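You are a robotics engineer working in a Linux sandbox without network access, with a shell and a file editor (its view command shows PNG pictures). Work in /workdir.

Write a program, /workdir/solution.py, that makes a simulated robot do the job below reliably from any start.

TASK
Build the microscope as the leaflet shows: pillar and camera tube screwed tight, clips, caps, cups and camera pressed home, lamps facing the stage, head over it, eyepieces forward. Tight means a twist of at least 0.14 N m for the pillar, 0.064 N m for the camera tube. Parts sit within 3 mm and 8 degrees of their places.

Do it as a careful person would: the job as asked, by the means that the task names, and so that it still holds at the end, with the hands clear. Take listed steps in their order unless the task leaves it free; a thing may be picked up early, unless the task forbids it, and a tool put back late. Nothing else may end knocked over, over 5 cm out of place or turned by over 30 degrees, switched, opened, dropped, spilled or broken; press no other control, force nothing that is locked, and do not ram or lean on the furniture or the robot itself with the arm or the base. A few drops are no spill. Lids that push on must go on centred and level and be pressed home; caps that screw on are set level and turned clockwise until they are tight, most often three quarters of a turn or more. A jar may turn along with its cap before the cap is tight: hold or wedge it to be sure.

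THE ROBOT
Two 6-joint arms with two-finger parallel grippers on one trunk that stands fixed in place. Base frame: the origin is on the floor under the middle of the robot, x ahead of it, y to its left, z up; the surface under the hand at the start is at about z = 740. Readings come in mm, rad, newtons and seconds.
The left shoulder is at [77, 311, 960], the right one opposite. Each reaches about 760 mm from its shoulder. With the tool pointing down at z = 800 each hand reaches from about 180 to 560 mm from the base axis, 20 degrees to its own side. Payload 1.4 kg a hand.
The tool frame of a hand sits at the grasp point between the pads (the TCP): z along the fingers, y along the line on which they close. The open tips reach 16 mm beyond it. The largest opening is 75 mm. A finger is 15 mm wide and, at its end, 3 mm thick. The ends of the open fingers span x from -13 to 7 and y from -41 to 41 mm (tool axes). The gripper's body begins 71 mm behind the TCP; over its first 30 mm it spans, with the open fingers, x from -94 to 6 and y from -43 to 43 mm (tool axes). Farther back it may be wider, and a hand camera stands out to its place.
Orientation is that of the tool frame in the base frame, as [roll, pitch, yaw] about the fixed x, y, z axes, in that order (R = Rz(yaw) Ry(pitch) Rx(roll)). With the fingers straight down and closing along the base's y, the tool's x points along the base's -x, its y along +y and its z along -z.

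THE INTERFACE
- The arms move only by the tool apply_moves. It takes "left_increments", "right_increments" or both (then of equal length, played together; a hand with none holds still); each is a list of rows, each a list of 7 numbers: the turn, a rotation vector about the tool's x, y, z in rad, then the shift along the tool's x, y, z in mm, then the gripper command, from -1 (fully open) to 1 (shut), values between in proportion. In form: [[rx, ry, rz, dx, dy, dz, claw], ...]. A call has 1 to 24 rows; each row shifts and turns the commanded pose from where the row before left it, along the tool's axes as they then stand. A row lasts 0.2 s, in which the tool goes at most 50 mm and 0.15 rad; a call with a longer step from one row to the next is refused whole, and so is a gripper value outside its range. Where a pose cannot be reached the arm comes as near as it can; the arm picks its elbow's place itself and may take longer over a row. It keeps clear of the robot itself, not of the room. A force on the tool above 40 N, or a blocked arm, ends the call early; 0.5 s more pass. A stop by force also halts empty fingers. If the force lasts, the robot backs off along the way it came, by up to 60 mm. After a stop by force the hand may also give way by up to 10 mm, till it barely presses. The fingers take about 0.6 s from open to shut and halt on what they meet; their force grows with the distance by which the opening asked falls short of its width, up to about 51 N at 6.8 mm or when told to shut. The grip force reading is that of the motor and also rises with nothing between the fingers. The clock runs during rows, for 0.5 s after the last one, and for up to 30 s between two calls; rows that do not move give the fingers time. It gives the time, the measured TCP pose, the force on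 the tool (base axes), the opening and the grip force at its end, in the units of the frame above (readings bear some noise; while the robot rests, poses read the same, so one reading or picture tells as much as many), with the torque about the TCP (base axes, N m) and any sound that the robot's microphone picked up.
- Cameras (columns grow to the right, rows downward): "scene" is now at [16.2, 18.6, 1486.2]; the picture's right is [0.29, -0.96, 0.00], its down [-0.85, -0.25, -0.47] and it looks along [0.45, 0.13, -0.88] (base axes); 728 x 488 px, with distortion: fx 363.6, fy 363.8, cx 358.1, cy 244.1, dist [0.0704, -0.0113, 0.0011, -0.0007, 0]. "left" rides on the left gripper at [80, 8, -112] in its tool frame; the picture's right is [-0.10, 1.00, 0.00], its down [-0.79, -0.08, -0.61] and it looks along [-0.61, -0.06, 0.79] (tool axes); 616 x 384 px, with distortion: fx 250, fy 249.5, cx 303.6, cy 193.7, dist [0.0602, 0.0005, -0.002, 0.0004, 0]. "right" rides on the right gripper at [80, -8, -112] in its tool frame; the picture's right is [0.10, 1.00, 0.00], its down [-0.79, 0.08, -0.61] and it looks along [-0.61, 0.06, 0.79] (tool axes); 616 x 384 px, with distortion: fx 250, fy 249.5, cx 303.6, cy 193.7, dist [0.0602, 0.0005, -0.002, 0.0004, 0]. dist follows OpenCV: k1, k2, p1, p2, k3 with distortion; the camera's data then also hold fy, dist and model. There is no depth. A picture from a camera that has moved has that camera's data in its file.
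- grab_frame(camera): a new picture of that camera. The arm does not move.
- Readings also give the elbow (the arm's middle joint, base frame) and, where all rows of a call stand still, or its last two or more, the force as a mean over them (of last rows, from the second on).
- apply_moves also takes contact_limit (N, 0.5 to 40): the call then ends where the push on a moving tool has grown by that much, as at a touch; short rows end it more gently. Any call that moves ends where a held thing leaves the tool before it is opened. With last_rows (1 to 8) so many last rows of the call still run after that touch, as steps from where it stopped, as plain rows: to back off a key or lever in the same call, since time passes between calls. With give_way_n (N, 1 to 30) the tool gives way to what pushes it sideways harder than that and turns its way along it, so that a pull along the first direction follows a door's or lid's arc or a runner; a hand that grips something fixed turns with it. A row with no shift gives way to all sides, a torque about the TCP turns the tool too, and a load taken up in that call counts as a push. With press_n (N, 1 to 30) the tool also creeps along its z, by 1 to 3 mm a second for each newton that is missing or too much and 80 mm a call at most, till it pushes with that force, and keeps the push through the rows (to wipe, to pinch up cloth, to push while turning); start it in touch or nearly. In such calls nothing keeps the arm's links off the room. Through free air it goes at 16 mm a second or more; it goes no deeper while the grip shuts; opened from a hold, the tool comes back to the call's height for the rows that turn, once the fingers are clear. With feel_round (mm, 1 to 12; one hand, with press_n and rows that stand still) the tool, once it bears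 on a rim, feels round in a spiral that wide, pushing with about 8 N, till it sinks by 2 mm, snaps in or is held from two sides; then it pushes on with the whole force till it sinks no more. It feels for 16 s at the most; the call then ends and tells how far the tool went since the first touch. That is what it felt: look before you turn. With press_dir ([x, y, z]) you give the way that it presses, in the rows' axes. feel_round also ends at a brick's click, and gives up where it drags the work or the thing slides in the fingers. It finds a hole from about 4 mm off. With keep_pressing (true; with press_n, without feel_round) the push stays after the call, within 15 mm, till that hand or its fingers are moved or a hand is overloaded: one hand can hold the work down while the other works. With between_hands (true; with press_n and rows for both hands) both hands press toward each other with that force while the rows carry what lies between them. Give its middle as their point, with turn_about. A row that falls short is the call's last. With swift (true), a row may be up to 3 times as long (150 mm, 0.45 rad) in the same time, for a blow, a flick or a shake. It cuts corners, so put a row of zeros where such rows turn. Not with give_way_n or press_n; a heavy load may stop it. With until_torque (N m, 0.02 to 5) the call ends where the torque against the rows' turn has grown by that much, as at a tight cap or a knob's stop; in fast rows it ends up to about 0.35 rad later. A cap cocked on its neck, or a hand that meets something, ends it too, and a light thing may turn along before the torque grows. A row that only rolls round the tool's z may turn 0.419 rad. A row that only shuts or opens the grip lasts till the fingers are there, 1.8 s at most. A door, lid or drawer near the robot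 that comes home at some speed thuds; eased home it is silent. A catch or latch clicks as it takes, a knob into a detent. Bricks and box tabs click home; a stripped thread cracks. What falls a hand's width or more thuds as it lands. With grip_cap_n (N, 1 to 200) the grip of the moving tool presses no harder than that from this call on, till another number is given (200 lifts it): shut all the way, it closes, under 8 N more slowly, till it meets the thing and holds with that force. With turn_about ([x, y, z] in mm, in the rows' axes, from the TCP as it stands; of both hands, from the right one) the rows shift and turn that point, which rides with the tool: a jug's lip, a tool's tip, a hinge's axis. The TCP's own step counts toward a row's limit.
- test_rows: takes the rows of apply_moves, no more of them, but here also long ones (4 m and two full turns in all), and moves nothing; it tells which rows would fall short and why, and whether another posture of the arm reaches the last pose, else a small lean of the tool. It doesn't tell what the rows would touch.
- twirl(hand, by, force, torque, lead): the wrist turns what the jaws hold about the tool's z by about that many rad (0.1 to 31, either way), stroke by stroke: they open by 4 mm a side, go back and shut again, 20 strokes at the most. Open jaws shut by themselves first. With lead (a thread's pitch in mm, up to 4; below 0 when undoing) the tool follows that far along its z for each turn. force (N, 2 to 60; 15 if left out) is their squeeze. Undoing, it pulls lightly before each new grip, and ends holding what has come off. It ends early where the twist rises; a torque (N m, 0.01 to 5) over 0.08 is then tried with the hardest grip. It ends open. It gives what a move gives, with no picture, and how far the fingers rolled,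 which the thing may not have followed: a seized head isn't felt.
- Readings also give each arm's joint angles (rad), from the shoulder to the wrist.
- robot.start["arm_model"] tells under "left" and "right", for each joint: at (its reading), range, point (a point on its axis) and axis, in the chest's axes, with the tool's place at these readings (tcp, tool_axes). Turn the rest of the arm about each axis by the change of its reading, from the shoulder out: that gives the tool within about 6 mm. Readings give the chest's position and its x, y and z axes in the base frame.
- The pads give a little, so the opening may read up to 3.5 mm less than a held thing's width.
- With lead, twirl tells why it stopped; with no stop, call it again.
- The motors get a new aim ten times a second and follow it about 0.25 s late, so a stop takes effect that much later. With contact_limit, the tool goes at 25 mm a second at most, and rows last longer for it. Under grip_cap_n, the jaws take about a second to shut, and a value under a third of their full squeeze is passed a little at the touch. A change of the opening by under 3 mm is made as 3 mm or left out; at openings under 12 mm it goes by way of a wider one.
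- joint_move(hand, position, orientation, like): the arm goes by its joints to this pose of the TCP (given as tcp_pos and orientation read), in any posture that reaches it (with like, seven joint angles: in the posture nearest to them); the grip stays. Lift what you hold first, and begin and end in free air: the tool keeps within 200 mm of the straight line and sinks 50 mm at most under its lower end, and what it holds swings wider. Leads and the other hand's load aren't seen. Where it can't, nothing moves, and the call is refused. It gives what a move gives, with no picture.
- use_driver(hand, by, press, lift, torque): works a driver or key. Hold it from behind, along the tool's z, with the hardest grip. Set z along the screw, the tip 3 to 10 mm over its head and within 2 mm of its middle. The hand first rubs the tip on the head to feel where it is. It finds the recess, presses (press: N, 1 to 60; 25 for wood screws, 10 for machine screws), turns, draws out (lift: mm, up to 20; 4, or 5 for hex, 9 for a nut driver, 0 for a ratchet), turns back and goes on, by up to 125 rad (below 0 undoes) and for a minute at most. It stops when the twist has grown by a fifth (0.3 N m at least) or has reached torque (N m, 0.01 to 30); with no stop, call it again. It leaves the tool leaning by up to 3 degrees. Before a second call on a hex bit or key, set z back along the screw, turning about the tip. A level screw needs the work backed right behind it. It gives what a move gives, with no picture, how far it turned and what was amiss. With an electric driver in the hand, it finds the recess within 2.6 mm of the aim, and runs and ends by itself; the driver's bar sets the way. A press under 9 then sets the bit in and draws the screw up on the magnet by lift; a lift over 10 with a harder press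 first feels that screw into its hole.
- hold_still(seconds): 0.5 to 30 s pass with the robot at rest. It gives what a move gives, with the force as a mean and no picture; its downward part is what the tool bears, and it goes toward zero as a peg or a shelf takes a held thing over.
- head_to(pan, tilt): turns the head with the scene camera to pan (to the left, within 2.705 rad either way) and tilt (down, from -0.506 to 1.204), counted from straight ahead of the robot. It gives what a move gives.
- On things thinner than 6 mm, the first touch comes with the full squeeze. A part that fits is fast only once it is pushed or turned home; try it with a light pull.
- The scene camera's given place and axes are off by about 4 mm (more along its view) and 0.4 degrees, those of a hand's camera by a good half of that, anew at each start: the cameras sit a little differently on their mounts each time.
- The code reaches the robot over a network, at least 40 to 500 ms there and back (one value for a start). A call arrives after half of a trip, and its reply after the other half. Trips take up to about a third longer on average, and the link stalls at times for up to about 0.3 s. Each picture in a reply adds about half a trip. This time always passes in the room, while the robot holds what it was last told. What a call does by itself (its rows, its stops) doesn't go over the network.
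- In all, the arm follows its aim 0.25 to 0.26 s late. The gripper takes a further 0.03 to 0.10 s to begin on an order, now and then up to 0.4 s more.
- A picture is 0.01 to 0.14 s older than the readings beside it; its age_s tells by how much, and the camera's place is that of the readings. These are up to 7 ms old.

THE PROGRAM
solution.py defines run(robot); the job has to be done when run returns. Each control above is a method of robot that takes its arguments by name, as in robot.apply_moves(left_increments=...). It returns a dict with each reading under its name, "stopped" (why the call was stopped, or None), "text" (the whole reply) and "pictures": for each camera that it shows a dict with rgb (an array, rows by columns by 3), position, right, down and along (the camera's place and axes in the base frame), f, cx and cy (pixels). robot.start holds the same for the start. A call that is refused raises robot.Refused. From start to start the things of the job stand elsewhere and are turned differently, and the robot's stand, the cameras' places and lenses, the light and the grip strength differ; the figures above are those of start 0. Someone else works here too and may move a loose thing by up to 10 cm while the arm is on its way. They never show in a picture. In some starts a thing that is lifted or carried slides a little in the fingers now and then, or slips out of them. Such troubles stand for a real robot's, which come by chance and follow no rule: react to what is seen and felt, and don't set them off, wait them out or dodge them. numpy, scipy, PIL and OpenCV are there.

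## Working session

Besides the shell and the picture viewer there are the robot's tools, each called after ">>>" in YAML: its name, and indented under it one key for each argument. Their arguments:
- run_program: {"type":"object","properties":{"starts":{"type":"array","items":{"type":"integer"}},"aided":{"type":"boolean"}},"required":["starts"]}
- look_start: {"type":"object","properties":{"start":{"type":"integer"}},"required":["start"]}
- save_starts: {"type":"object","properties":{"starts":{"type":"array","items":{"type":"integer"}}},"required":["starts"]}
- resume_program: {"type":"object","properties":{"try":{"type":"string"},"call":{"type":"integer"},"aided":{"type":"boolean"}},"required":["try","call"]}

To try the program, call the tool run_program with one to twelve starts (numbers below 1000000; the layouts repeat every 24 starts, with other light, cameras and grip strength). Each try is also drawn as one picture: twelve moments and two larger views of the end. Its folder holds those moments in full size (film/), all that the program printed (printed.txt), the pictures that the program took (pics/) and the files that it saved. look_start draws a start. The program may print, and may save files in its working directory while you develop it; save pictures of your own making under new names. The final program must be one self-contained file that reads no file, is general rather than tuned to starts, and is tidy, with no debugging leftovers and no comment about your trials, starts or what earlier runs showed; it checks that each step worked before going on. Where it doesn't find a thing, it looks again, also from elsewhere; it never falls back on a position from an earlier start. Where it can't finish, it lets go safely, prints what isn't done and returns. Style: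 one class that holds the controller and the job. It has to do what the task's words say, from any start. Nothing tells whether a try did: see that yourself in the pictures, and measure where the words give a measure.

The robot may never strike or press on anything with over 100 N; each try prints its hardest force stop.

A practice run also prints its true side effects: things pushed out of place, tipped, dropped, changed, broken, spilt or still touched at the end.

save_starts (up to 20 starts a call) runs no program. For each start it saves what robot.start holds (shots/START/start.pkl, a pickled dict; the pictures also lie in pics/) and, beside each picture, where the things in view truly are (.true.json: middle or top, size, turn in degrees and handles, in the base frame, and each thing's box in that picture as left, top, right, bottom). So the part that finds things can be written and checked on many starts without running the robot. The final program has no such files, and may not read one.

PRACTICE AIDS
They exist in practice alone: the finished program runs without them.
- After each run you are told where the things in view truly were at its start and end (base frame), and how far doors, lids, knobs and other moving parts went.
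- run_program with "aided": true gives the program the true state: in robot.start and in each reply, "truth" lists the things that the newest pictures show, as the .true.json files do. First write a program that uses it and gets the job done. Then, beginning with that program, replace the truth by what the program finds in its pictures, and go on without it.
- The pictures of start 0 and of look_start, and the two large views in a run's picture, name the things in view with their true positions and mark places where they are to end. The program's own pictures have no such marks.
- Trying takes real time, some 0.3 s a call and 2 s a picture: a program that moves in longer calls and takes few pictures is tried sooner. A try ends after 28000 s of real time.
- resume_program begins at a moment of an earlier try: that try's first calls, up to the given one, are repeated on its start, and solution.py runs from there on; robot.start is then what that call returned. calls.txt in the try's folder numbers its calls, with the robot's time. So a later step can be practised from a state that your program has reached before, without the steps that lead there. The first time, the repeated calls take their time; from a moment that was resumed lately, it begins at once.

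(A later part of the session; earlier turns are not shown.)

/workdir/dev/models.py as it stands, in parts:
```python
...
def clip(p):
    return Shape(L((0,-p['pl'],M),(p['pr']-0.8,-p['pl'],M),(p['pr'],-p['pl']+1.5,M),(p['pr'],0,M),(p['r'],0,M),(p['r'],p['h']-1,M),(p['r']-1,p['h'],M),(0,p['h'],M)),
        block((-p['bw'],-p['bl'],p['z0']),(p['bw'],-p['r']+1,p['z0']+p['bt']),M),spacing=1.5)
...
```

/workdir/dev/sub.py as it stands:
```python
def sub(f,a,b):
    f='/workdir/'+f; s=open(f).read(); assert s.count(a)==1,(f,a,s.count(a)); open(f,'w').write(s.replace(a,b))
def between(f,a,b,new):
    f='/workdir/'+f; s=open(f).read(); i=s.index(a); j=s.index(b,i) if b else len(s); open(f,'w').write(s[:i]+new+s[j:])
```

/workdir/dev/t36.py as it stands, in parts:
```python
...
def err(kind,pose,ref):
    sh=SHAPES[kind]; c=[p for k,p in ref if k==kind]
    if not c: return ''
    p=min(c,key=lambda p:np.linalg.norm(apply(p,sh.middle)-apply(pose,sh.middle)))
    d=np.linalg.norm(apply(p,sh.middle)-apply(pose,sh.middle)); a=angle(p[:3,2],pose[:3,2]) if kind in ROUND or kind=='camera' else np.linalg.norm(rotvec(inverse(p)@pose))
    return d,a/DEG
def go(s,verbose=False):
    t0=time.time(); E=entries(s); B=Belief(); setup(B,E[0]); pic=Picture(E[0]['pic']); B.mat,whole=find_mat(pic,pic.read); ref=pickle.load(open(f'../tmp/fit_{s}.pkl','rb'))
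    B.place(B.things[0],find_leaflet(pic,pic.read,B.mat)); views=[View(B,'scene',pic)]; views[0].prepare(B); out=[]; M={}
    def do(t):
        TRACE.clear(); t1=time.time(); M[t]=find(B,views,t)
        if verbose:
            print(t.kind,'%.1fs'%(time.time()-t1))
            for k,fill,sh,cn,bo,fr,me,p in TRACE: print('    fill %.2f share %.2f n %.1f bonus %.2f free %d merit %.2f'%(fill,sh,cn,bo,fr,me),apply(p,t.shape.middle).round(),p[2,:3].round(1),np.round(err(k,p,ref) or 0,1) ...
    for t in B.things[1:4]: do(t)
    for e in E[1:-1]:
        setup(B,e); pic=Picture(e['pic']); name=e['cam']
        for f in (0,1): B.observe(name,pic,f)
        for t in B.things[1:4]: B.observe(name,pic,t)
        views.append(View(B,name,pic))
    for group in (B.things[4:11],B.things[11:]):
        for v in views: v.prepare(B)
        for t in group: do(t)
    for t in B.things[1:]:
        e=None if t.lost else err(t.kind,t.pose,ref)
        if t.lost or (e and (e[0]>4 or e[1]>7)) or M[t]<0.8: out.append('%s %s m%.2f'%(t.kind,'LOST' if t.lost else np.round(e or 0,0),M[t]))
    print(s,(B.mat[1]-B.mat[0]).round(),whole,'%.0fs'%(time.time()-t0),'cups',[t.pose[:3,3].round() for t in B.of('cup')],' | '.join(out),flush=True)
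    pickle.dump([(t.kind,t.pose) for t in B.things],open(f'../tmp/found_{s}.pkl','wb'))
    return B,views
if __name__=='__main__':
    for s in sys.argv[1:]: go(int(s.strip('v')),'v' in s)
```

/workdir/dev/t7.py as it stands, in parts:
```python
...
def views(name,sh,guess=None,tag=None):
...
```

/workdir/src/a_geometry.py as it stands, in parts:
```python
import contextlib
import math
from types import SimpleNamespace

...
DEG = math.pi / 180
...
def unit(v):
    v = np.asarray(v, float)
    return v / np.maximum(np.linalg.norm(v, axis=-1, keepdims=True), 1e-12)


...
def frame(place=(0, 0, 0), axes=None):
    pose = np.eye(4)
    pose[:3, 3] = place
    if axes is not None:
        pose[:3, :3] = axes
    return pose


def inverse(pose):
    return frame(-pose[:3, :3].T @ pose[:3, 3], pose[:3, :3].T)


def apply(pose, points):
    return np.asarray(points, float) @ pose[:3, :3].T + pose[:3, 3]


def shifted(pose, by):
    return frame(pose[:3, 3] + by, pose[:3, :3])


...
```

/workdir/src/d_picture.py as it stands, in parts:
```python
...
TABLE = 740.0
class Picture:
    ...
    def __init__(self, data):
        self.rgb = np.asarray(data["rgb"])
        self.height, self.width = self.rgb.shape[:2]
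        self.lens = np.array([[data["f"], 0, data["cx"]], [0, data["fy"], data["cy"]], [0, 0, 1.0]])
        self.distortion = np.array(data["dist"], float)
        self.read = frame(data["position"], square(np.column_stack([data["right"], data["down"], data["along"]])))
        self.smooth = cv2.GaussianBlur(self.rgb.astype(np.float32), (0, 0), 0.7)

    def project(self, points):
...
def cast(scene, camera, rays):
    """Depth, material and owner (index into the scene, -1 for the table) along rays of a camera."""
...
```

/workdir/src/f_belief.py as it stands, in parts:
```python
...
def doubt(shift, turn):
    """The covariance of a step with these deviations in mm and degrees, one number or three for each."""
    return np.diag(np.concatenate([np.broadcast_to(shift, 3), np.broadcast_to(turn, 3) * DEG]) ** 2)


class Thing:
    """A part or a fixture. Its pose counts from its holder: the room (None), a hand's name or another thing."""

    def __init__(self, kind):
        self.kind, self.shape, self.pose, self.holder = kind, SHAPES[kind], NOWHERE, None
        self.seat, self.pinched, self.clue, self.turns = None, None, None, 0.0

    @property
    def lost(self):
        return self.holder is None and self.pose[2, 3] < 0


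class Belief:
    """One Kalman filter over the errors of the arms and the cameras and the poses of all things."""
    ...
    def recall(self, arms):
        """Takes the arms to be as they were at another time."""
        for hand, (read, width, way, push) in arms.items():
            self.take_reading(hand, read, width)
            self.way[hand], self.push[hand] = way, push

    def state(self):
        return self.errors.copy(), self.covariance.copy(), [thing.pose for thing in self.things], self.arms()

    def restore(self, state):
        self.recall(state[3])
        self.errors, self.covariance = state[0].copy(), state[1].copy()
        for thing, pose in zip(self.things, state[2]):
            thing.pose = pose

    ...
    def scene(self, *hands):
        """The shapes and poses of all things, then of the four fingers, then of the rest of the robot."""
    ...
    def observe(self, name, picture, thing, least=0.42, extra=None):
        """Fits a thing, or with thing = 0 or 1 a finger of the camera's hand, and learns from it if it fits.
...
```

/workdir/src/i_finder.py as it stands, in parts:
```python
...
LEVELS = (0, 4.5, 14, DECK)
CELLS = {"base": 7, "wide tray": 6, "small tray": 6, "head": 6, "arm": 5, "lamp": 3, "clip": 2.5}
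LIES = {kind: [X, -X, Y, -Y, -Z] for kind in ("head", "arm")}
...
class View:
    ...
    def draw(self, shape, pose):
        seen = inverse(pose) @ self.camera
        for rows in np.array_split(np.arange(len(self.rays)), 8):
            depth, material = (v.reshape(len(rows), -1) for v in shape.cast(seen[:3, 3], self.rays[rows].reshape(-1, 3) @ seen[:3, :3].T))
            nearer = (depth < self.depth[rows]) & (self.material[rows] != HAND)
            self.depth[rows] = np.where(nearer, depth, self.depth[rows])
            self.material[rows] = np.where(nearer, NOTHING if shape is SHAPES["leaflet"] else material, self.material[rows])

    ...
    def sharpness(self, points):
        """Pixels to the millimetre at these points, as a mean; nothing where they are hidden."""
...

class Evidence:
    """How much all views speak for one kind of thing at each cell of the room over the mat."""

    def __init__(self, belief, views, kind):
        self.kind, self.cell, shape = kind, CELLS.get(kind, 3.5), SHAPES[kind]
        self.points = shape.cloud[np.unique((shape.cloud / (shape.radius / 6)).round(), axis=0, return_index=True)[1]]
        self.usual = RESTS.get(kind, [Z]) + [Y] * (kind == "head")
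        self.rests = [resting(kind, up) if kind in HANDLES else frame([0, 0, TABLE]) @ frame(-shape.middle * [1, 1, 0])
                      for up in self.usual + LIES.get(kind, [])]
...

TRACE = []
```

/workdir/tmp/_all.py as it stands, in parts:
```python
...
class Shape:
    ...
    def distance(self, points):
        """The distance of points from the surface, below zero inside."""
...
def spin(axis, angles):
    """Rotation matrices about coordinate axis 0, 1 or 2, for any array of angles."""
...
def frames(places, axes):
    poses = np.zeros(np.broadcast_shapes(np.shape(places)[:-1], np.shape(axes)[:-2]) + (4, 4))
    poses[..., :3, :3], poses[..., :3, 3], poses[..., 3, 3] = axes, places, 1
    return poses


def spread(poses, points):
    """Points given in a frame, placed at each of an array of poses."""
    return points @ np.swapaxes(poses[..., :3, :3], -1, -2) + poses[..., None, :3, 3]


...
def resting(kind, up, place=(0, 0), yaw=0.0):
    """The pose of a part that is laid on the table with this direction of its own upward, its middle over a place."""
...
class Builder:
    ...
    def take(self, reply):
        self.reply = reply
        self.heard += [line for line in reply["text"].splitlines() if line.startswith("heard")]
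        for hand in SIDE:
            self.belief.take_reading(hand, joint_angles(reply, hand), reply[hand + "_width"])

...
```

```bash
cd /workdir/dev; export OMP_NUM_THREADS=1; sed -i 's/^    pickle.dump(\[(t.kind,t.pose) for t in B.things\]/    if verbose: import resource; print("MB",resource.getrusage(0).ru_maxrss\/\/1024)\n&/' t36.py; python t36.py 6v
```

```text
base 0.3s
    fill 0.64 share 0.34 n 0.3 bonus 0.06 free 0 merit 0.72 [537.  40. 760.] [0. 0. 1.] [  8.7 179.6]
    fill 0.64 share 0.62 n 0.3 bonus 0.06 free 0 merit 1.00 [534.  41. 760.] [ 0. -0.  1.] [7.3 0.6]
    fill 0.48 share 0.19 n 0.3 bonus 0.06 free 0 merit 0.49 [313. 332. 760.] [0. 0. 1.] [368.7  95.4]
    fill 0.47 share 0.17 n 0.3 bonus 0.06 free 0 merit 0.46 [313. 381. 760.] [0. 0. 1.] [409.7  95.2]
wide tray 0.2s
    fill 0.42 share 0.22 n 0.3 bonus 0.06 free 0 merit 0.49 [290. 355. 750.] [0. 0. 1.] [61.2 11.3]
    fill 0.41 share 0.26 n 0.3 bonus 0.06 free 0 merit 0.52 [301. 357. 751.] [ 0. -0.  1.] [ 49.5 178.2]
    fill 0.41 share 0.09 n 0.3 bonus 0.06 free 0 merit 0.36 [305. 381. 750.] [0. 0. 1.] [ 54.1 179. ]
    fill 0.41 share 0.18 n 0.3 bonus 0.06 free 0 merit 0.44 [311. 410. 750.] [0. 0. 1.] [ 69.4 177.1]
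small tray 0.2s
    fill 0.70 share 0.32 n 0.3 bonus 0.06 free 0 merit 0.73 [343. 336. 761.] [-0.  0.  1.] [605.6 170.1]
    fill 0.70 share 0.33 n 0.3 bonus 0.06 free 0 merit 0.74 [343. 336. 761.] [-0.  0.  1.] [605.2 170.3]
    fill 0.70 share 0.31 n 0.3 bonus 0.06 free 0 merit 0.72 [343. 335. 761.] [-0.  0.  1.] [604.5 170. ]
    fill 0.67 share 0.43 n 0.3 bonus 0.06 free 0 merit 0.82 [346. 316. 761.] [ 0. -0.  1.] [586.2  10. ]
head 1.6s
    fill 0.90 share 0.11 n 2.3 bonus 0.06 free 0 merit 0.62 [ 563. -217.  771.] [0.  0.9 0.5] [195.6  83.8]
    fill 0.90 share 0.12 n 2.3 bonus 0.06 free 0 merit 0.63 [ 562. -216.  771.] [0.  0.9 0.5] [196.2  83.8]
    fill 0.90 share 0.12 n 2.3 bonus 0.06 free 0 merit 0.63 [ 562. -216.  771.] [0.  0.9 0.5] [196.4  83.6]
    fill 0.90 share 0.09 n 2.2 bonus 0.06 free 0 merit 0.60 [ 566. -235.  771.] [0.  0.9 0.5] [185.3  89.3]
    fill 0.90 share 0.11 n 2.3 bonus 0.06 free 1 merit 0.58 [ 563. -220.  772.] [0.  0.9 0.4] [194.   82.5]
    fill 0.90 share 0.14 n 2.3 bonus 0.06 free 1 merit 0.61 [ 565. -220.  772.] [0.  0.9 0.4] [192.2  85. ]
    fill 0.90 share 0.11 n 2.2 bonus 0.06 free 1 merit 0.58 [ 565. -233.  771.] [0.  0.9 0.5] [187.4  90.8]
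    fill 0.90 share 0.12 n 2.2 bonus 0.06 free 1 merit 0.59 [ 564. -239.  773.] [-0.1  0.8  0.5] [185.7  92. ]
arm 1.8s
    fill 0.85 share 0.26 n 2.1 bonus 0.06 free 0 merit 0.74 [ 769. -305.  763.] [-0.  0.  1.] [591.3  84.2]
    fill 0.85 share 0.21 n 2.1 bonus 0.06 free 0 merit 0.69 [ 773. -310.  763.] [-0.  0.  1.] [597.   83.3]
    fill 0.85 share 0.26 n 2.1 bonus 0.06 free 0 merit 0.74 [ 770. -306.  763.] [-0.  0.  1.] [592.   84.5]
    fill 0.85 share 0.76 n 3.3 bonus 0.06 free 0 merit 1.24 [603. 272. 763.] [-0.  0.  1.] [13.5  0.5]
    fill 0.90 share 0.24 n 2.1 bonus 0.06 free 1 merit 0.71 [ 767. -302.  776.] [0.1 0.2 1. ] [587.9  96.2]
    fill 0.89 share 0.22 n 2.1 bonus 0.06 free 1 merit 0.68 [ 766. -298.  773.] [-0.   0.1  1. ] [583.2  92.7]
    fill 0.89 share 0.23 n 2.1 bonus 0.06 free 1 merit 0.70 [ 767. -298.  772.] [-0.1  0.1  1. ] [583.7  99. ]
    fill 0.84 share 0.76 n 3.3 bonus 0.06 free 1 merit 1.19 [601. 271. 763.] [-0.  0.  1.] [12.1  0.5]
pillar 1.0s
    fill 0.84 share 0.35 n 2.0 bonus 0.06 free 0 merit 0.83 [ 578. -294.  823.] [0. 0. 1.] [11.7  0.8]
    fill 0.84 share 0.42 n 2.0 bonus 0.06 free 0 merit 0.91 [ 577. -293.  819.] [-0.  0.  1.] [11.6  0.4]
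    fill 0.80 share 0.35 n 2.0 bonus 0.06 free 0 merit 0.81 [ 577. -294.  841.] [-0.  0.  1.] [20.3  1.7]
    fill 0.80 share 0.34 n 2.0 bonus 0.06 free 0 merit 0.80 [ 577. -293.  841.] [-0.  0.  1.] [20.5  1.5]
    fill 0.84 share 0.47 n 1.9 bonus 0.06 free 1 merit 0.91 [ 582. -290.  814.] [0.1 0.  1. ] [18.9  4. ]
    fill 0.84 share 0.41 n 2.0 bonus 0.06 free 1 merit 0.85 [ 576. -292.  820.] [0. 0. 1.] [10.9  2.1]
    fill 0.84 share 0.29 n 1.9 bonus 0.06 free 1 merit 0.73 [ 584. -291.  820.] [0.1 0.  1. ] [18.2  6.6]
    fill 0.84 share 0.47 n 1.9 bonus 0.06 free 1 merit 0.91 [ 582. -291.  818.] [0.1 0.  1. ] [17.   6.8]
sleeve 1.0s
    fill 0.84 share 0.17 n 2.3 bonus 0.06 free 0 merit 0.65 [303. 473. 775.] [0. 0. 1.] [191.6   0.2]
    fill 0.84 share 0.17 n 2.3 bonus 0.06 free 0 merit 0.65 [303. 473. 775.] [0. 0. 1.] [191.6   0.2]
    fill 0.84 share 0.16 n 2.3 bonus 0.06 free 0 merit 0.64 [302. 473. 775.] [0. 0. 1.] [191.9   0.2]
    fill 0.84 share 0.16 n 2.3 bonus 0.06 free 0 merit 0.64 [302. 473. 775.] [0. 0. 1.] [192.1   0.2]
    fill 0.88 share 0.14 n 2.3 bonus 0.06 free 1 merit 0.60 [305. 467. 777.] [0.2 0.4 0.9] [188.7  26.6]
    fill 0.87 share 0.13 n 2.0 bonus 0.06 free 1 merit 0.58 [303. 465. 781.] [0.3 0.3 0.9] [189.8  24.6]
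    fill 0.87 share 0.11 n 2.0 bonus 0.06 free 1 merit 0.57 [303. 464. 781.] [0.2 0.3 0.9] [190.   22.6]
    fill 0.87 share 0.11 n 2.1 bonus 0.06 free 1 merit 0.56 [304. 457. 786.] [0.2 0.3 0.9] [188.   21.7]
camera 1.0s
    fill 0.88 share 0.15 n 2.3 bonus 0.06 free 0 merit 0.65 [377. 460. 758.] [1. 0. 0.] [572.4  90.7]
    fill 0.88 share 0.13 n 2.3 bonus 0.06 free 0 merit 0.63 [377. 461. 758.] [1. 0. 0.] [572.8  90.7]
    fill 0.88 share 0.15 n 2.1 bonus 0.06 free 0 merit 0.65 [355. 448. 758.] [0. 0. 1.] [559.9   0.7]
    fill 0.88 share 0.15 n 2.1 bonus 0.06 free 0 merit 0.65 [355. 448. 758.] [0. 0. 1.] [559.9   0.7]
    fill 0.90 share 0.11 n 2.1 bonus 0.06 free 1 merit 0.57 [353. 450. 766.] [ 0.9 -0.1 -0.5] [561.7 116.7]
    fill 0.89 share 0.14 n 2.4 bonus 0.06 free 1 merit 0.61 [370. 453. 772.] [ 0.4 -0.6 -0.7] [564.5 132.5]
    fill 0.89 share 0.19 n 2.3 bonus 0.06 free 1 merit 0.66 [383. 456. 767.] [ 0.9 -0.2  0.4] [568.3  62.9]
    fill 0.89 share 0.15 n 2.1 bonus 0.06 free 1 merit 0.62 [360. 450. 761.] [ 0.9 -0.1  0.3] [561.   71.3]
plate 0.8s
    fill 0.70 share 0.27 n 2.5 bonus 0.06 free 0 merit 0.68 [ 618. -146.  743.] [0. 0. 1.] [595.5   2.2]
    fill 0.70 share 0.27 n 2.5 bonus 0.06 free 0 merit 0.68 [ 618. -146.  743.] [0. 0. 1.] [595.7   2.1]
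    fill 0.70 share 0.28 n 2.6 bonus 0.06 free 0 merit 0.69 [ 618. -146.  743.] [0. 0. 1.] [595.3   2.2]
    fill 0.70 share 0.27 n 2.5 bonus 0.06 free 0 merit 0.68 [ 618. -146.  743.] [0. 0. 1.] [595.3   2.2]
    fill 0.80 share 0.35 n 2.5 bonus 0.06 free 1 merit 0.77 [ 732. -292.  764.] [-0.6  0.6  0.6] [778.4  55.5]
    fill 0.78 share 0.22 n 1.5 bonus 0.06 free 1 merit 0.63 [ 605. -247.  763.] [-0.5  0.5  0.7] [682.4  46.1]
    fill 0.74 share 0.34 n 2.2 bonus 0.06 free 1 merit 0.73 [ 753. -290.  758.] [-0.6 -0.   0.8] [787.  38.]
    fill 0.74 share 0.38 n 2.1 bonus 0.06 free 1 merit 0.77 [ 743. -304.  760.] [-0.  -0.2  1. ] [794.   15.5]
filter 0.7s
    fill 0.64 share 0.57 n 2.0 bonus 0.06 free 0 merit 0.94 [355. 477. 756.] [-0.  0.  1.] [11.6  3.4]
    fill 0.62 share 0.26 n 2.0 bonus 0.06 free 0 merit 0.63 [361. 488. 741.] [ 0. -0.  1.] [28.5  1.2]
    fill 0.62 share 0.37 n 2.0 bonus 0.06 free 0 merit 0.74 [361. 490. 742.] [-0.  0.  1.] [30.   1.8]
    fill 0.62 share 0.37 n 2.0 bonus 0.06 free 0 merit 0.74 [359. 488. 742.] [0. 0. 1.] [28.2  2.3]
    fill 0.87 share 0.57 n 3.2 bonus 0.06 free 1 merit 1.02 [354. 469. 766.] [-0.  -0.2  1. ] [11.7 11.6]
    fill 0.86 share 0.36 n 4.6 bonus 0.06 free 1 merit 0.81 [ 374. -109.  768.] [ 0.9 -0.1 -0.4] [575.9 113.8]
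    fill 0.84 share 0.62 n 3.1 bonus 0.06 free 1 merit 1.06 [353. 472. 762.] [ 0.1 -0.1  1. ] [8.6 9. ]
    fill 0.82 share 0.46 n 3.0 bonus 0.06 free 1 merit 0.89 [352. 472. 761.] [0.1 0.1 1. ] [8.3 9.6]
lamp 1.1s
    fill 0.94 share 0.21 n 2.2 bonus 0.06 free 0 merit 0.74 [ 795. -294.  762.] [ 1.  -0.1  0. ] [740.2 175. ]
    fill 0.94 share 0.21 n 2.2 bonus 0.06 free 0 merit 0.74 [ 795. -294.  762.] [ 1.  -0.1  0. ] [740.2 175.1]
    fill 0.94 share 0.25 n 2.1 bonus 0.06 free 0 merit 0.78 [ 810. -287.  762.] [-1.  -0.1  0. ] [743.2  27.8]
    fill 0.94 share 0.27 n 2.1 bonus 0.06 free 0 merit 0.80 [ 809. -287.  762.] [-1.  -0.1  0. ] [742.6  27.9]
    fill 0.95 share 0.25 n 2.0 bonus 0.06 free 1 merit 0.75 [ 775. -286.  773.] [-1.  -0.1 -0.2] [723.2 136.2]
    fill 0.95 share 0.26 n 2.3 bonus 0.06 free 1 merit 0.75 [ 785. -294.  768.] [ 0.9 -0.5 -0.2] [735.8 150.7]
    fill 0.95 share 0.31 n 2.2 bonus 0.06 free 1 merit 0.80 [ 787. -284.  760.] [-0.8  0.6  0. ] [728.2  46.5]
    fill 0.95 share 0.29 n 2.2 bonus 0.06 free 1 merit 0.78 [ 791. -289.  763.] [ 0.9 -0.5 -0.1] [733.9 150.1]
lamp 1.0s
    fill 0.92 share 0.12 n 2.1 bonus 0.06 free 0 merit 0.64 [ 604. -146.  748.] [ 1.  -0.1 -0. ] [517.8 176. ]
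    fill 0.92 share 0.27 n 1.8 bonus 0.06 free 0 merit 0.79 [ 798. -307.  770.] [-1.  -0.1  0. ] [753.4 175.3]
    fill 0.92 share 0.26 n 1.8 bonus 0.06 free 0 merit 0.78 [ 798. -307.  770.] [-1.  -0.1  0. ] [753.7 174.5]
    fill 0.92 share 0.35 n 1.8 bonus 0.06 free 0 merit 0.87 [ 781. -308.  770.] [-1.  -0.1  0. ] [745.  149.1]
    fill 0.94 share 0.32 n 2.2 bonus 0.06 free 1 merit 0.81 [ 801. -282.  770.] [ 0.8 -0.4  0.4] [734.2 149. ]
    fill 0.92 share 0.35 n 2.0 bonus 0.06 free 1 merit 0.83 [ 779. -300.  764.] [-0.9  0.1  0.3] [737.2 167.6]
    fill 0.92 share 0.29 n 2.0 bonus 0.06 free 1 merit 0.77 [ 802. -293.  758.] [ 0.8 -0.4  0.4] [743.9 153.5]
    fill 0.92 share 0.14 n 2.1 bonus 0.06 free 1 merit 0.62 [ 603. -145.  749.] [ 1.  -0.2 -0.1] [516.7 168.3]
eyepiece 1.0s
    fill 0.90 share 0.15 n 2.0 bonus 0.06 free 0 merit 0.66 [ 619. -246.  754.] [ 1.  -0.1 -0. ] [428.7  90. ]
    fill 0.90 share 0.15 n 2.0 bonus 0.06 free 0 merit 0.66 [ 617. -240.  754.] [ 1.  -0.1 -0. ] [423.2  90. ]
    fill 0.90 share 0.15 n 2.0 bonus 0.06 free 0 merit 0.66 [ 617. -240.  754.] [ 1.  -0.1 -0. ] [423.3  90. ]
    fill 0.90 share 0.15 n 1.9 bonus 0.06 free 0 merit 0.66 [ 617. -240.  754.] [ 1.  -0.1 -0. ] [423.4  90. ]
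    fill 0.90 share 0.17 n 2.0 bonus 0.06 free 1 merit 0.64 [ 616. -240.  754.] [ 0.8  0.5 -0.1] [422.1  98. ]
    fill 0.90 share 0.14 n 2.0 bonus 0.06 free 1 merit 0.61 [ 617. -245.  752.] [ 1.  -0.1 -0. ] [427.5  90.8]
    fill 0.90 share 0.17 n 2.1 bonus 0.06 free 1 merit 0.65 [ 616. -240.  753.] [ 1.   0.2 -0.2] [422.4  99.1]
    fill 0.90 share 0.14 n 2.0 bonus 0.06 free 1 merit 0.61 [ 617. -248.  754.] [ 1.  -0.3  0. ] [429.4  88.5]
eyepiece 1.0s
    fill 0.88 share 0.26 n 1.6 bonus 0.06 free 0 merit 0.76 [ 819. -299.  754.] [ 1.  -0.1 -0. ] [602.2  90.1]
    fill 0.88 share 0.26 n 1.6 bonus 0.06 free 0 merit 0.76 [ 819. -299.  754.] [ 1.  -0.1 -0. ] [601.9  90.2]
    fill 0.88 share 0.33 n 1.6 bonus 0.06 free 0 merit 0.82 [ 813. -284.  754.] [ 1.  -0.1 -0. ] [587.2  90.2]
    fill 0.88 share 0.33 n 1.6 bonus 0.06 free 0 merit 0.83 [ 812. -284.  754.] [ 1.  -0.1 -0. ] [587.2  90.2]
    fill 0.90 share 0.42 n 1.8 bonus 0.06 free 1 merit 0.89 [ 802. -277.  762.] [ 0.9  0.2 -0.3] [574.8 106.7]
    fill 0.90 share 0.39 n 1.7 bonus 0.06 free 1 merit 0.86 [ 806. -279.  759.] [ 0.9  0.1 -0.4] [578.6 114.7]
    fill 0.90 share 0.25 n 1.7 bonus 0.06 free 1 merit 0.72 [ 822. -276.  761.] [ 0.6 -0.3  0.8] [588.8  41. ]
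    fill 0.90 share 0.28 n 1.8 bonus 0.06 free 1 merit 0.75 [ 804. -285.  760.] [ 1.  -0.   0.3] [581.4  73.1]
tube 0.7s
    fill 0.85 share 0.03 n 0.6 bonus 0.06 free 0 merit 0.51 [ 817. -109.  782.] [0. 0. 1.] [492.6  89.8]
    fill 0.85 share 0.03 n 0.6 bonus 0.06 free 0 merit 0.52 [ 818. -109.  782.] [0. 0. 1.] [493.1  89.8]
    fill 0.85 share 0.03 n 0.6 bonus 0.06 free 0 merit 0.52 [ 820. -108.  782.] [0. 0. 1.] [495.3  89.8]
    fill 0.85 share 0.14 n 0.6 bonus 0.06 free 0 merit 0.62 [ 827. -111.  777.] [ 1.  -0.1  0. ] [500.  107.5]
    fill 0.86 share 0.17 n 0.8 bonus 0.06 free 1 merit 0.62 [ 813. -118.  814.] [-0.6 -0.   0.8] [487.6 109.3]
    fill 0.86 share 0.04 n 0.8 bonus 0.06 free 1 merit 0.49 [ 810. -118.  809.] [0.8 0.5 0.2] [483.9 128. ]
    fill 0.86 share 0.06 n 0.7 bonus 0.06 free 1 merit 0.51 [ 814. -114.  814.] [ 0.3 -0.1  0.9] [490.5  72. ]
    fill 0.86 share 0.04 n 0.7 bonus 0.06 free 1 merit 0.49 [ 815. -113.  814.] [ 0.2 -0.1  1. ] [491.8  80.3]
cup 0.7s
    fill 0.85 share 0.08 n 2.5 bonus 0.06 free 0 merit 0.57 [ 623. -142.  747.] [0. 0. 1.] 0
    fill 0.85 share 0.12 n 2.5 bonus 0.06 free 0 merit 0.60 [ 624. -143.  747.] [0. 0. 1.] 0
    fill 0.85 share 0.10 n 2.5 bonus 0.06 free 0 merit 0.59 [ 624. -142.  747.] [0. 0. 1.] 0
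    fill 0.85 share 0.09 n 2.5 bonus 0.06 free 0 merit 0.57 [ 624. -142.  747.] [0. 0. 1.] 0
    fill 0.85 share 0.13 n 2.2 bonus 0.06 free 1 merit 0.57 [348. 438. 748.] [-0.  -0.1  1. ] 0
    fill 0.85 share 0.12 n 2.5 bonus 0.06 free 1 merit 0.56 [ 624. -142.  746.] [ 0. -0.  1.] 0
    fill 0.85 share 0.13 n 2.2 bonus 0.06 free 1 merit 0.58 [347. 437. 749.] [ 0.1 -0.2  1. ] 0
    fill 0.85 share 0.15 n 1.8 bonus 0.06 free 1 merit 0.59 [349. 435. 750.] [ 0.3 -0.1  1. ] 0
cup 0.7s
    fill 0.84 share 0.10 n 2.2 bonus 0.06 free 0 merit 0.58 [348. 438. 747.] [0. 0. 1.] 0
    fill 0.84 share 0.10 n 2.2 bonus 0.06 free 0 merit 0.59 [348. 438. 747.] [0. 0. 1.] 0
    fill 0.84 share 0.11 n 2.2 bonus 0.06 free 0 merit 0.59 [349. 438. 747.] [0. 0. 1.] 0
    fill 0.84 share 0.10 n 2.2 bonus 0.06 free 0 merit 0.58 [349. 438. 747.] [0. 0. 1.] 0
    fill 0.85 share 0.14 n 2.2 bonus 0.06 free 1 merit 0.58 [348. 438. 748.] [-0.  -0.1  1. ] 0
    fill 0.85 share 0.13 n 2.2 bonus 0.06 free 1 merit 0.58 [347. 437. 749.] [ 0.1 -0.2  1. ] 0
    fill 0.85 share 0.15 n 1.8 bonus 0.06 free 1 merit 0.59 [349. 435. 750.] [ 0.3 -0.1  1. ] 0
    fill 0.85 share 0.13 n 2.2 bonus 0.06 free 1 merit 0.57 [348. 436. 750.] [ 0.1 -0.2  1. ] 0
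cap 0.8s
    fill 0.95 share 0.41 n 3.6 bonus 0.06 free 0 merit 0.94 [497. 436. 753.] [ 1.   0.1 -0. ] [550.1  92.1]
    fill 0.95 share 0.41 n 3.6 bonus 0.06 free 0 merit 0.94 [497. 436. 753.] [ 1.   0.1 -0. ] [550.1  92.1]
    fill 0.95 share 0.41 n 3.6 bonus 0.06 free 0 merit 0.95 [497. 436. 753.] [ 1.   0.1 -0. ] [550.1  92.1]
    fill 0.95 share 0.38 n 3.6 bonus 0.06 free 0 merit 0.92 [498. 436. 753.] [ 1.   0.1 -0. ] [549.8  91.6]
    fill 0.96 share 0.11 n 2.2 bonus 0.06 free 1 merit 0.61 [496. 441. 764.] [ 0.5  0.8 -0.1] [555.6  94.7]
    fill 0.96 share 0.45 n 3.7 bonus 0.06 free 1 merit 0.95 [493. 436. 755.] [-0.1 -0.7  0.7] [550.1  41.8]
    fill 0.96 share 0.34 n 3.7 bonus 0.06 free 1 merit 0.85 [494. 430. 762.] [0.8 0.1 0.6] [544.   53.4]
    fill 0.96 share 0.38 n 3.7 bonus 0.06 free 1 merit 0.88 [494. 431. 760.] [ 0.7 -0.1  0.7] [545.5  47.1]
clip 1.1s
    fill 0.93 share 0.24 n 2.4 bonus 0.06 free 0 merit 0.76 [ 532. -302.  745.] [-1.  0.  0.] [389.4 177.5]
    fill 0.93 share 0.22 n 2.4 bonus 0.06 free 0 merit 0.75 [ 532. -302.  745.] [-1.  0.  0.] [389.8 177.6]
    fill 0.93 share 0.33 n 3.1 bonus 0.06 free 0 merit 0.86 [ 517. -289.  745.] [1. 0. 0.] [370.8  49.7]
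    fill 0.93 share 0.17 n 2.4 bonus 0.06 free 0 merit 0.70 [ 533. -304.  745.] [ 1.  0. -0.] [391.7 170.4]
    fill 0.94 share 0.37 n 3.2 bonus 0.06 free 1 merit 0.86 [ 517. -291.  743.] [ 0.9 -0.1  0.3] [372.6  46.1]
    fill 0.93 share 0.24 n 2.4 bonus 0.06 free 1 merit 0.72 [ 532. -299.  749.] [-1.  -0.2  0.1] [387.4 172.9]
    fill 0.93 share 0.23 n 2.4 bonus 0.06 free 1 merit 0.72 [ 532. -299.  749.] [-1.  -0.1  0.1] [387.5 175. ]
    fill 0.93 share 0.23 n 2.4 bonus 0.06 free 1 merit 0.72 [ 534. -300.  748.] [ 0.9 -0.  -0.5] [389.6 151. ]
clip 0.9s
    fill 0.93 share 0.09 n 2.1 bonus 0.06 free 0 merit 0.61 [ 570. -128.  745.] [1. 0. 0.] [296.    8.3]
    fill 0.93 share 0.09 n 2.1 bonus 0.06 free 0 merit 0.61 [ 569. -128.  745.] [1. 0. 0.] [295.6   8.5]
    fill 0.93 share 0.09 n 2.1 bonus 0.06 free 0 merit 0.62 [ 570. -127.  745.] [1. 0. 0.] [295.8   9.7]
    fill 0.92 share 0.16 n 2.0 bonus 0.06 free 0 merit 0.68 [ 560. -127.  745.] [1. 0. 0.] [287.  156.2]
    fill 0.93 share 0.21 n 2.1 bonus 0.06 free 1 merit 0.69 [ 566. -118.  748.] [-1.   0.2 -0. ] [288.  171.9]
    fill 0.93 share 0.09 n 2.1 bonus 0.06 free 1 merit 0.57 [ 563. -128.  747.] [ 0.9 -0.   0.4] [290.5  25.8]
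    fill 0.93 share 0.09 n 2.1 bonus 0.06 free 1 merit 0.57 [ 570. -128.  745.] [ 1.  -0.   0.1] [296.1  10.1]
    fill 0.93 share 0.07 n 2.1 bonus 0.06 free 1 merit 0.55 [ 563. -128.  747.] [ 1.  -0.1  0.2] [291.   21.1]
6 [711. 983.] True 22s cups [array([ 624., -143.,  740.]), array([-10000.,      0., -10000.])] base [17.  1.] m1.00 | wide tray LOST m0.52 | small tray [583.  11.] m0.82 | head [196.  84.] m0.63 | arm [16.  1.] m1.24 | pillar [25.  5.] m0.91 | sleeve [192.   0.] m0.65 | camera [568.  63.] m0.66 | plate [795.  16.] m0.77 | filter [9. 9.] m1.06 | lamp [728.  47.] m0.80 | lamp [745. 149.] m0.87 | eyepiece [423.  90.] m0.66 | eyepiece [574. 107.] m0.89 | tube [488. 109.] m0.62 | cup 0 m0.60 | cup LOST m0.59 | cap [550.  92.] m0.95 | clip [373.  46.] m0.86 | clip [288. 172.] m0.69
MB 263
```

```bash
cd /workdir/dev; export OMP_NUM_THREADS=1; python - <<'EOF'
from sub import *
sub('src/a_geometry.py','import contextlib\n','import contextlib\nimport functools\n')
sub('src/d_picture.py','''        self.smooth = cv2.GaussianBlur(self.rgb.astype(np.float32), (0, 0), 0.7)
''','''
    @property
    @functools.lru_cache(maxsize=4)
    def smooth(self):
        return cv2.GaussianBlur(self.rgb.astype(np.float32), (0, 0), 0.7)
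''')
between('src/i_finder.py','class Evidence:','TRACE = []','''class Stencil:
    """One way for a kind of thing to lie: points that it fills, then points on the ground just round it, with weights."""

    def __init__(self, kind, up, cell, bonus):
        shape, random = SHAPES[kind], np.random.default_rng(0)
        self.pose, self.bonus = resting(kind, up) if kind in HANDLES else frame(TABLE * Z), bonus
        inside = random.uniform(shape.low, shape.high, (12000, 3))
        depth = -shape.distance(inside)
        core, inside = inside[depth.argmax()], inside[(depth > -0.4) & (depth < 1.5 * cell)]
        placed = apply(self.pose, np.vstack([inside[:400], shape.cloud]))[:, :2]
        ground = random.uniform(placed.min(0) - 3 * cell, placed.max(0) + 3 * cell, (900, 2))
        ground = ground[np.abs(cdist(ground, placed).min(1) - 1.9 * cell) < 0.5 * cell]
        ground = apply(inverse(self.pose), np.column_stack([ground, np.full(len(ground), TABLE + 1)]))
        ground = ground[shape.distance(ground) > cell][:50]
        self.points = np.vstack([core, inside[:99], ground])
        self.weights = np.append(np.full(100, 0.01), np.full(len(ground), -0.6 / len(ground)))
        self.pose = shifted(self.pose, -apply(self.pose, core) * [1, 1, 0])


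class Evidence:
    """How much all views speak for one kind of thing at each cell of the room over the mat."""

    def __init__(self, belief, views, kind):
        self.kind, self.cell, shape = kind, CELLS.get(kind, 3.5), SHAPES[kind]
        self.stencils = [Stencil(kind, up, self.cell, 0.1) for up in RESTS.get(kind, [Z]) + [Y] * (kind == "head")]
        self.stencils += [Stencil(kind, up, self.cell, 0) for up in LIES.get(kind, [])]
        top = max(apply(stencil.pose, stencil.points)[:, 2].max() for stencil in self.stencils) + 30 - TABLE
        self.low = np.append(belief.mat[0] - 30, TABLE)
        size = (np.append(belief.mat[1] - belief.mat[0] + 60, top) / self.cell).astype(int)
        total, weight = np.zeros((2, size[2], size[1], size[0]), np.float32)
        materials = {int(m) for m in shape.cones[:, 10]} | {m for _, m in shape.solids}
        for view in views:
            gains, lens = view.gains([BLUE] if BLUE in materials else list(materials - {CREAM})), view.picture.lens
            seen = lens @ (inverse(view.camera) @ frame(self.low, self.cell * np.eye(3)))[:3]
            level = (np.arange(size[1])[:, None] * seen[2, 1] + np.arange(size[0]) * seen[2, 0]).astype(np.float32)
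            for k in range(size[2]):
                plane = np.column_stack([seen[:, :2], seen[:, 3] + k * seen[:, 2]])
                layer, depth = cv2.warpPerspective(gains, plane, size[:2], flags=cv2.WARP_INVERSE_MAP), level + np.float32(plane[2, 2])
                counts = ((depth > 20) & (depth < layer[..., 1] + 3)) * np.float32(lens[0, 0]) / np.maximum(depth, 200)
                total[k] += counts * layer[..., 0]
                weight[k] += counts
        self.volume = np.ascontiguousarray((total / (weight + 0.15)).T)
        places = self.low + self.cell * np.mgrid[:size[0], :size[1], :1].reshape(3, -1).T
        eye, things = places.mean(0) + 1e5 * Z, belief.scene()[:len(KIT)]
        ground = [1e5 - cast(things, frame(eye), unit(part - eye))[0] for part in np.array_split(places, 16)]
        self.ground = cv2.dilate(np.concatenate(ground).reshape(size[:2]), np.ones((int(shape.radius / self.cell) | 1,) * 2))

    def fill(self, stencil, poses):
        """How well a stencil goes with the evidence at each of these poses."""
        cells = (spread(poses, stencil.points) - self.low) / self.cell
        found = map_coordinates(self.volume, np.moveaxis(cells, -1, 0), order=1, mode="nearest")
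        return found @ stencil.weights + np.minimum(cells[..., :100, 2].min(-1) * self.cell + 1, 0) / 10

    def guesses(self, count):
        """The stencils and poses, flat on some level, that go best with the evidence and differ from each other."""
        found, shape, strides = [], SHAPES[self.kind], np.array(self.volume.strides) // 4
        for stencil in self.stencils:
            turns = 1 if self.kind in ROUND and abs(stencil.pose[2, 2]) > 0.7 else int(np.clip(shape.radius * 4 / self.cell, 24, 90))
            for level in LEVELS if self.kind in HANDLES else (0,):
                pose = shifted(stencil.pose, level * Z)
                layer = self.volume[..., round((apply(pose, stencil.points[0])[2] - TABLE) / self.cell)]
                layer = np.where(self.ground > level - 1 if level else True, layer, -1).ravel()
                spots = np.argpartition(-layer, 2500)[:2500]
                spots = spots[layer[spots] > 0]
                for yaw in np.arange(turns if len(spots) else 0) * 2 * math.pi / turns:
                    there = frame(axes=spin(2, yaw)) @ pose
                    offsets = ((apply(there, stencil.points) - TABLE * Z) / self.cell).round().astype(int) @ strides
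                    merit = self.volume.take(spots[:, None] * strides[1] + offsets, mode="clip") @ stencil.weights + stencil.bonus
                    for i in np.argsort(-merit)[:2 + 300 // turns]:
                        place = self.low[:2] + self.cell * np.array(divmod(spots[i], self.volume.shape[1]))
                        found.append((merit[i], stencil, shifted(there, np.append(place, 0))))
        found = sorted(found, key=lambda guess: -guess[0])[:2000]
        marks = np.array([shape.low * Z, shape.high * Z]) if self.kind in ROUND else self.stencils[0].points[:16]
        marks, chosen = spread(np.array([pose for _, _, pose in found]).reshape(-1, 4, 4), marks), []
        left = np.ones(len(found), bool)
        while left.any() and len(chosen) < count:
            chosen.append(found[left.argmax()][1:])
            left &= np.linalg.norm(marks - marks[left.argmax()], axis=2).mean(1) > 5 + 0.25 * shape.radius
        return chosen

    def climb(self, stencil, pose, free):
        """The pose near this one that goes best with the evidence; it may tilt and rise only if it is free to."""
        random, shape = np.random.default_rng(0), SHAPES[self.kind]
        scale = self.cell * np.array([1, 1, free, *np.array([1.5 * free, 1.5 * free, 1.5]) / shape.radius])
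        for share in (1, 1, 1, 0.7, 0.5, 0.35):
            steps, middle = random.standard_normal((100, 6)) * scale * share, apply(pose, shape.middle)
            steps[0] = 0
            poses = frames(middle + steps[:, :3], Rotation.from_rotvec(steps[:, 3:]).as_matrix()) @ frame(-middle) @ pose
            fills = self.fill(stencil, poses)
            pose = poses[fills.argmax()]
        return fills.max() + stencil.bonus - 0.08 * free, pose, free


def find(belief, views, thing):
    """Places a lost thing where the views speak most for it, if its edges are there too."""
    evidence, start, best = Evidence(belief, views, thing.kind), belief.state(), (0, 0)
    guesses, trials = evidence.guesses(12), []
    for free in (False, True) if thing.kind in HANDLES else (False,):
        trials += sorted((evidence.climb(stencil, pose, free) for stencil, pose in guesses), key=lambda trial: -trial[0])[:5 - 2 * free]
    for fill, pose, free in trials:
        if 0.5 * fill + 0.9 < best[0]:
            continue
        belief.restore(start)
        turn = 1.5 * evidence.cell / thing.shape.radius / DEG
        belief.place(thing, pose, doubt(3, turn + 2) if free else doubt((3, 3, 0.5), (1, 1, turn)) if thing.kind in HANDLES
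                     else doubt((4, 4, 0.05), (0.02, 0.02, turn)))
        sharp = np.array([view.sharpness(apply(pose, evidence.stencils[0].points[:100])) for view in views])
        found = counted = 0
        for i in np.argsort(-sharp)[:6]:
            if sharp[i] > 0.1 and (counted < 1.5 or found > 0.3 * counted):
                belief.recall(views[i].arms)
                share = belief.observe(views[i].name, views[i].picture, thing, least=0.3)
                found, counted = (found + sharp[i] * share, counted + sharp[i]) if share is not None else (found, counted)
        share = found / (counted + 0.05)
        TRACE.append((thing.kind, fill, share, counted, free, share + 0.5 * fill, belief.pose(thing)))
        if share + 0.5 * fill > best[0]:
            best, thing.clue = (share + 0.5 * fill, share, belief.state()), apply(pose, thing.shape.middle)
    belief.restore(best[2] if best[0] > 0.6 and best[1] > 0.3 else start)
    belief.recall(start[3])
    for view in () if thing.lost else views:
        view.draw(thing.shape, thing.pose)
    return best[0]


''')
sub('dev/t36.py','''            for k,fill,sh,cn,bo,fr,me,p in TRACE: print('    fill %.2f share %.2f n %.1f bonus %.2f free %d merit %.2f'%(fill,sh,cn,bo,fr,me),apply(p,t.shape.middle).round(),p[2,:3].round(1),np.round(err(k,p,ref) or 0,1))''',
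'''            for k,fill,sh,cn,fr,me,p in sorted(TRACE,key=lambda r:-r[5])[:verbose]: print('    fill %.2f share %.2f n %.1f free %d merit %.2f'%(fill,sh,cn,fr,me),apply(p,t.shape.middle).round(),p[2,:3].round(1),np.round(err(k,p,ref) or 0,1))''')
sub('dev/t36.py',"        if verbose:\n","        if verbose and (not KINDS or t.kind in KINDS):\n")
sub('dev/t36.py',"go(int(s.strip('v')),'v' in s)","KINDS=s.split(':')[1:]; go(int(s.split(':')[0].strip('v')),s.split(':')[0].count('v'))")
sub('dev/t36.py',"    for t in B.things[1:]:\n","    for t in B.things[1:]:\n        if 'tray' in t.kind and not t.lost:\n            p=[p for k,p in ref if k==t.kind][0]\n            if p[:3,0]@t.pose[:3,0]<0: m=t.shape.middle*[1,1,0]; t.pose=t.pose@frame(2*m,spin(2,math.pi))\n")
EOF
python t36.py 6vv
```

```text
base 0.3s
    fill 0.91 share 0.38 n 0.3 free 0 merit 0.84 [535.  39. 760.] [-0.  0.  1.] [  6.4 179.6]
    fill 0.89 share 0.38 n 0.3 free 0 merit 0.83 [529.  42. 760.] [0. 0. 1.] [  7.5 179.5]
wide tray 0.2s
    fill 1.12 share 0.67 n 0.3 free 0 merit 1.23 [350. 357. 751.] [-0. -0.  1.] [  4.  179.9]
    fill 1.09 share 0.67 n 0.3 free 0 merit 1.22 [348. 357. 751.] [0. 0. 1.] [4.6 0.3]
small tray 0.2s
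    fill 1.06 share 0.67 n 0.3 free 0 merit 1.20 [ 571. -219.  761.] [-0. -0.  1.] [  8.2 179.7]
    fill 1.06 share 0.66 n 0.3 free 0 merit 1.20 [ 571. -219.  761.] [-0. -0.  1.] [  8.1 179.7]
head 1.6s
    fill 1.13 share 0.66 n 2.1 free 0 merit 1.22 [ 745. -297.  771.] [0.  0.9 0.5] [8.1 0.5]
    fill 1.13 share 0.66 n 2.1 free 0 merit 1.22 [ 744. -297.  771.] [0.  0.9 0.5] [7.8 0.4]
arm 1.6s
    fill 1.17 share 0.77 n 3.3 free 0 merit 1.35 [598. 266. 763.] [0. 0. 1.] [6.2 0.7]
    fill 1.14 share 0.76 n 3.4 free 1 merit 1.33 [595. 266. 762.] [-0.  0.  1.] [5.8 0.7]
pillar 1.0s
    fill 0.91 share 0.49 n 1.9 free 1 merit 0.95 [ 571. -294.  824.] [-0.  0.  1.] [5.3 1.8]
    fill 0.83 share 0.52 n 1.0 free 0 merit 0.94 [ 797. -105.  751.] [ 1.  -0.3 -0. ] [308.1  91. ]
sleeve 0.9s
    fill 1.01 share 0.84 n 3.8 free 0 merit 1.34 [489. 435. 775.] [0. 0. 1.] [2.8 0.1]
    fill 1.01 share 0.84 n 3.8 free 0 merit 1.34 [489. 435. 775.] [0. 0. 1.] [2.8 0.1]
camera 0.9s
    fill 1.01 share 0.78 n 4.5 free 0 merit 1.29 [ 354. -109.  757.] [-0. -0.  1.] [4.2 0.3]
    fill 0.99 share 0.78 n 4.5 free 0 merit 1.28 [ 354. -109.  757.] [-0.  0.  1.] [4.1 0.2]
plate 0.7s
    fill 0.63 share 0.64 n 3.0 free 1 merit 0.96 [349. 388. 756.] [0.  0.1 1. ] [2.3 2. ]
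    fill 0.65 share 0.58 n 3.1 free 0 merit 0.90 [349. 387. 756.] [-0.   0.1  1. ] [1.9 0.5]
filter 0.6s
    fill 1.24 share 0.82 n 3.1 free 0 merit 1.44 [348. 469. 756.] [-0. -0.  1.] [2.4 0.3]
    fill 1.23 share 0.82 n 3.1 free 0 merit 1.44 [348. 469. 756.] [ 0. -0.  1.] [2.4 0.3]
lamp 1.0s
    fill 0.96 share 0.71 n 3.0 free 0 merit 1.19 [291. 363. 752.] [-1. -0.  0.] [17.7 49.1]
    fill 0.95 share 0.26 n 2.2 free 0 merit 0.74 [286. 103. 748.] [ 1. -0. -0.] [246.2 177.2]
lamp 1.0s
    fill 0.93 share 0.27 n 2.2 free 1 merit 0.74 [291. 102. 753.] [ 1.  -0.3  0. ] [245.1 164.4]
    fill 0.95 share 0.26 n 2.2 free 0 merit 0.74 [285. 102. 748.] [ 1. -0. -0.] [246.5 177.2]
eyepiece 1.2s
    fill 1.19 share 0.80 n 4.8 free 0 merit 1.40 [375. 109. 763.] [-0.  0.  1.] [3.6 0.3]
    fill 1.19 share 0.79 n 3.8 free 0 merit 1.38 [298. 134. 763.] [0. 0. 1.] [2.8 0.3]
eyepiece 1.1s
    fill 1.19 share 0.78 n 3.8 free 0 merit 1.38 [298. 134. 763.] [0. 0. 1.] [2.7 0.3]
    fill 1.13 share 0.45 n 3.9 free 0 merit 1.02 [ 380. -321.  754.] [ 1.  -0.1 -0. ] [427.2  91.4]
tube 1.0s
    fill 1.22 share 0.77 n 3.9 free 1 merit 1.37 [ 378. -319.  755.] [1.  0.1 0. ] [5.2 0.3]
    fill 1.21 share 0.76 n 3.9 free 1 merit 1.37 [ 378. -319.  755.] [1.  0.3 0. ] [5.2 0.3]
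cup 0.7s
    fill 1.20 share 0.75 n 3.8 free 1 merit 1.36 [301.  76. 746.] [-0.  0.  1.] 0
    fill 1.23 share 0.74 n 3.9 free 0 merit 1.35 [301.  75. 747.] [-0. -0.  1.] 0
cup 0.4s
    fill 0.93 share 0.75 n 0.8 free 0 merit 1.22 [ 272. -395.  747.] [-0. -0.  1.] 0
    fill 0.93 share 0.75 n 0.8 free 0 merit 1.22 [ 272. -395.  747.] [-0. -0.  1.] 0
cap 0.6s
    fill 1.36 share 0.85 n 4.5 free 0 merit 1.53 [ 456. -109.  748.] [0. 0. 1.] [4.1 0.2]
    fill 1.31 share 0.85 n 4.5 free 0 merit 1.50 [ 456. -109.  748.] [-0.  0.  1.] [4.3 0.2]
clip 1.1s
    fill 1.36 share 0.63 n 3.5 free 0 merit 1.31 [316.  24. 745.] [ 1.  0. -0.] [3.3 1.4]
    fill 1.29 share 0.63 n 3.4 free 1 merit 1.27 [316.  24. 743.] [ 1.  -0.  -0.3] [ 3.3 15. ]
clip 0.9s
    fill 0.95 share 0.42 n 1.6 free 1 merit 0.89 [ 730. -115.  756.] [ 0.7 -0.2 -0.7] [437.6  76. ]
    fill 1.06 share 0.31 n 1.0 free 1 merit 0.84 [ 835. -122.  758.] [0.7 0.5 0.5] [541.2  62.3]
6 [711. 983.] True 22s cups [array([300.,  76., 740.]), array([ 271., -395.,  740.])] base [  4. 180.] m0.84 | small tray [5. 0.] m1.20 | head [6. 0.] m1.22 | arm [5. 1.] m1.35 | pillar [5. 2.] m0.95 | lamp [18. 49.] m1.19 | lamp LOST m0.74 | tube [4. 0.] m1.37 | clip [438.  76.] m0.89
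MB 233
```

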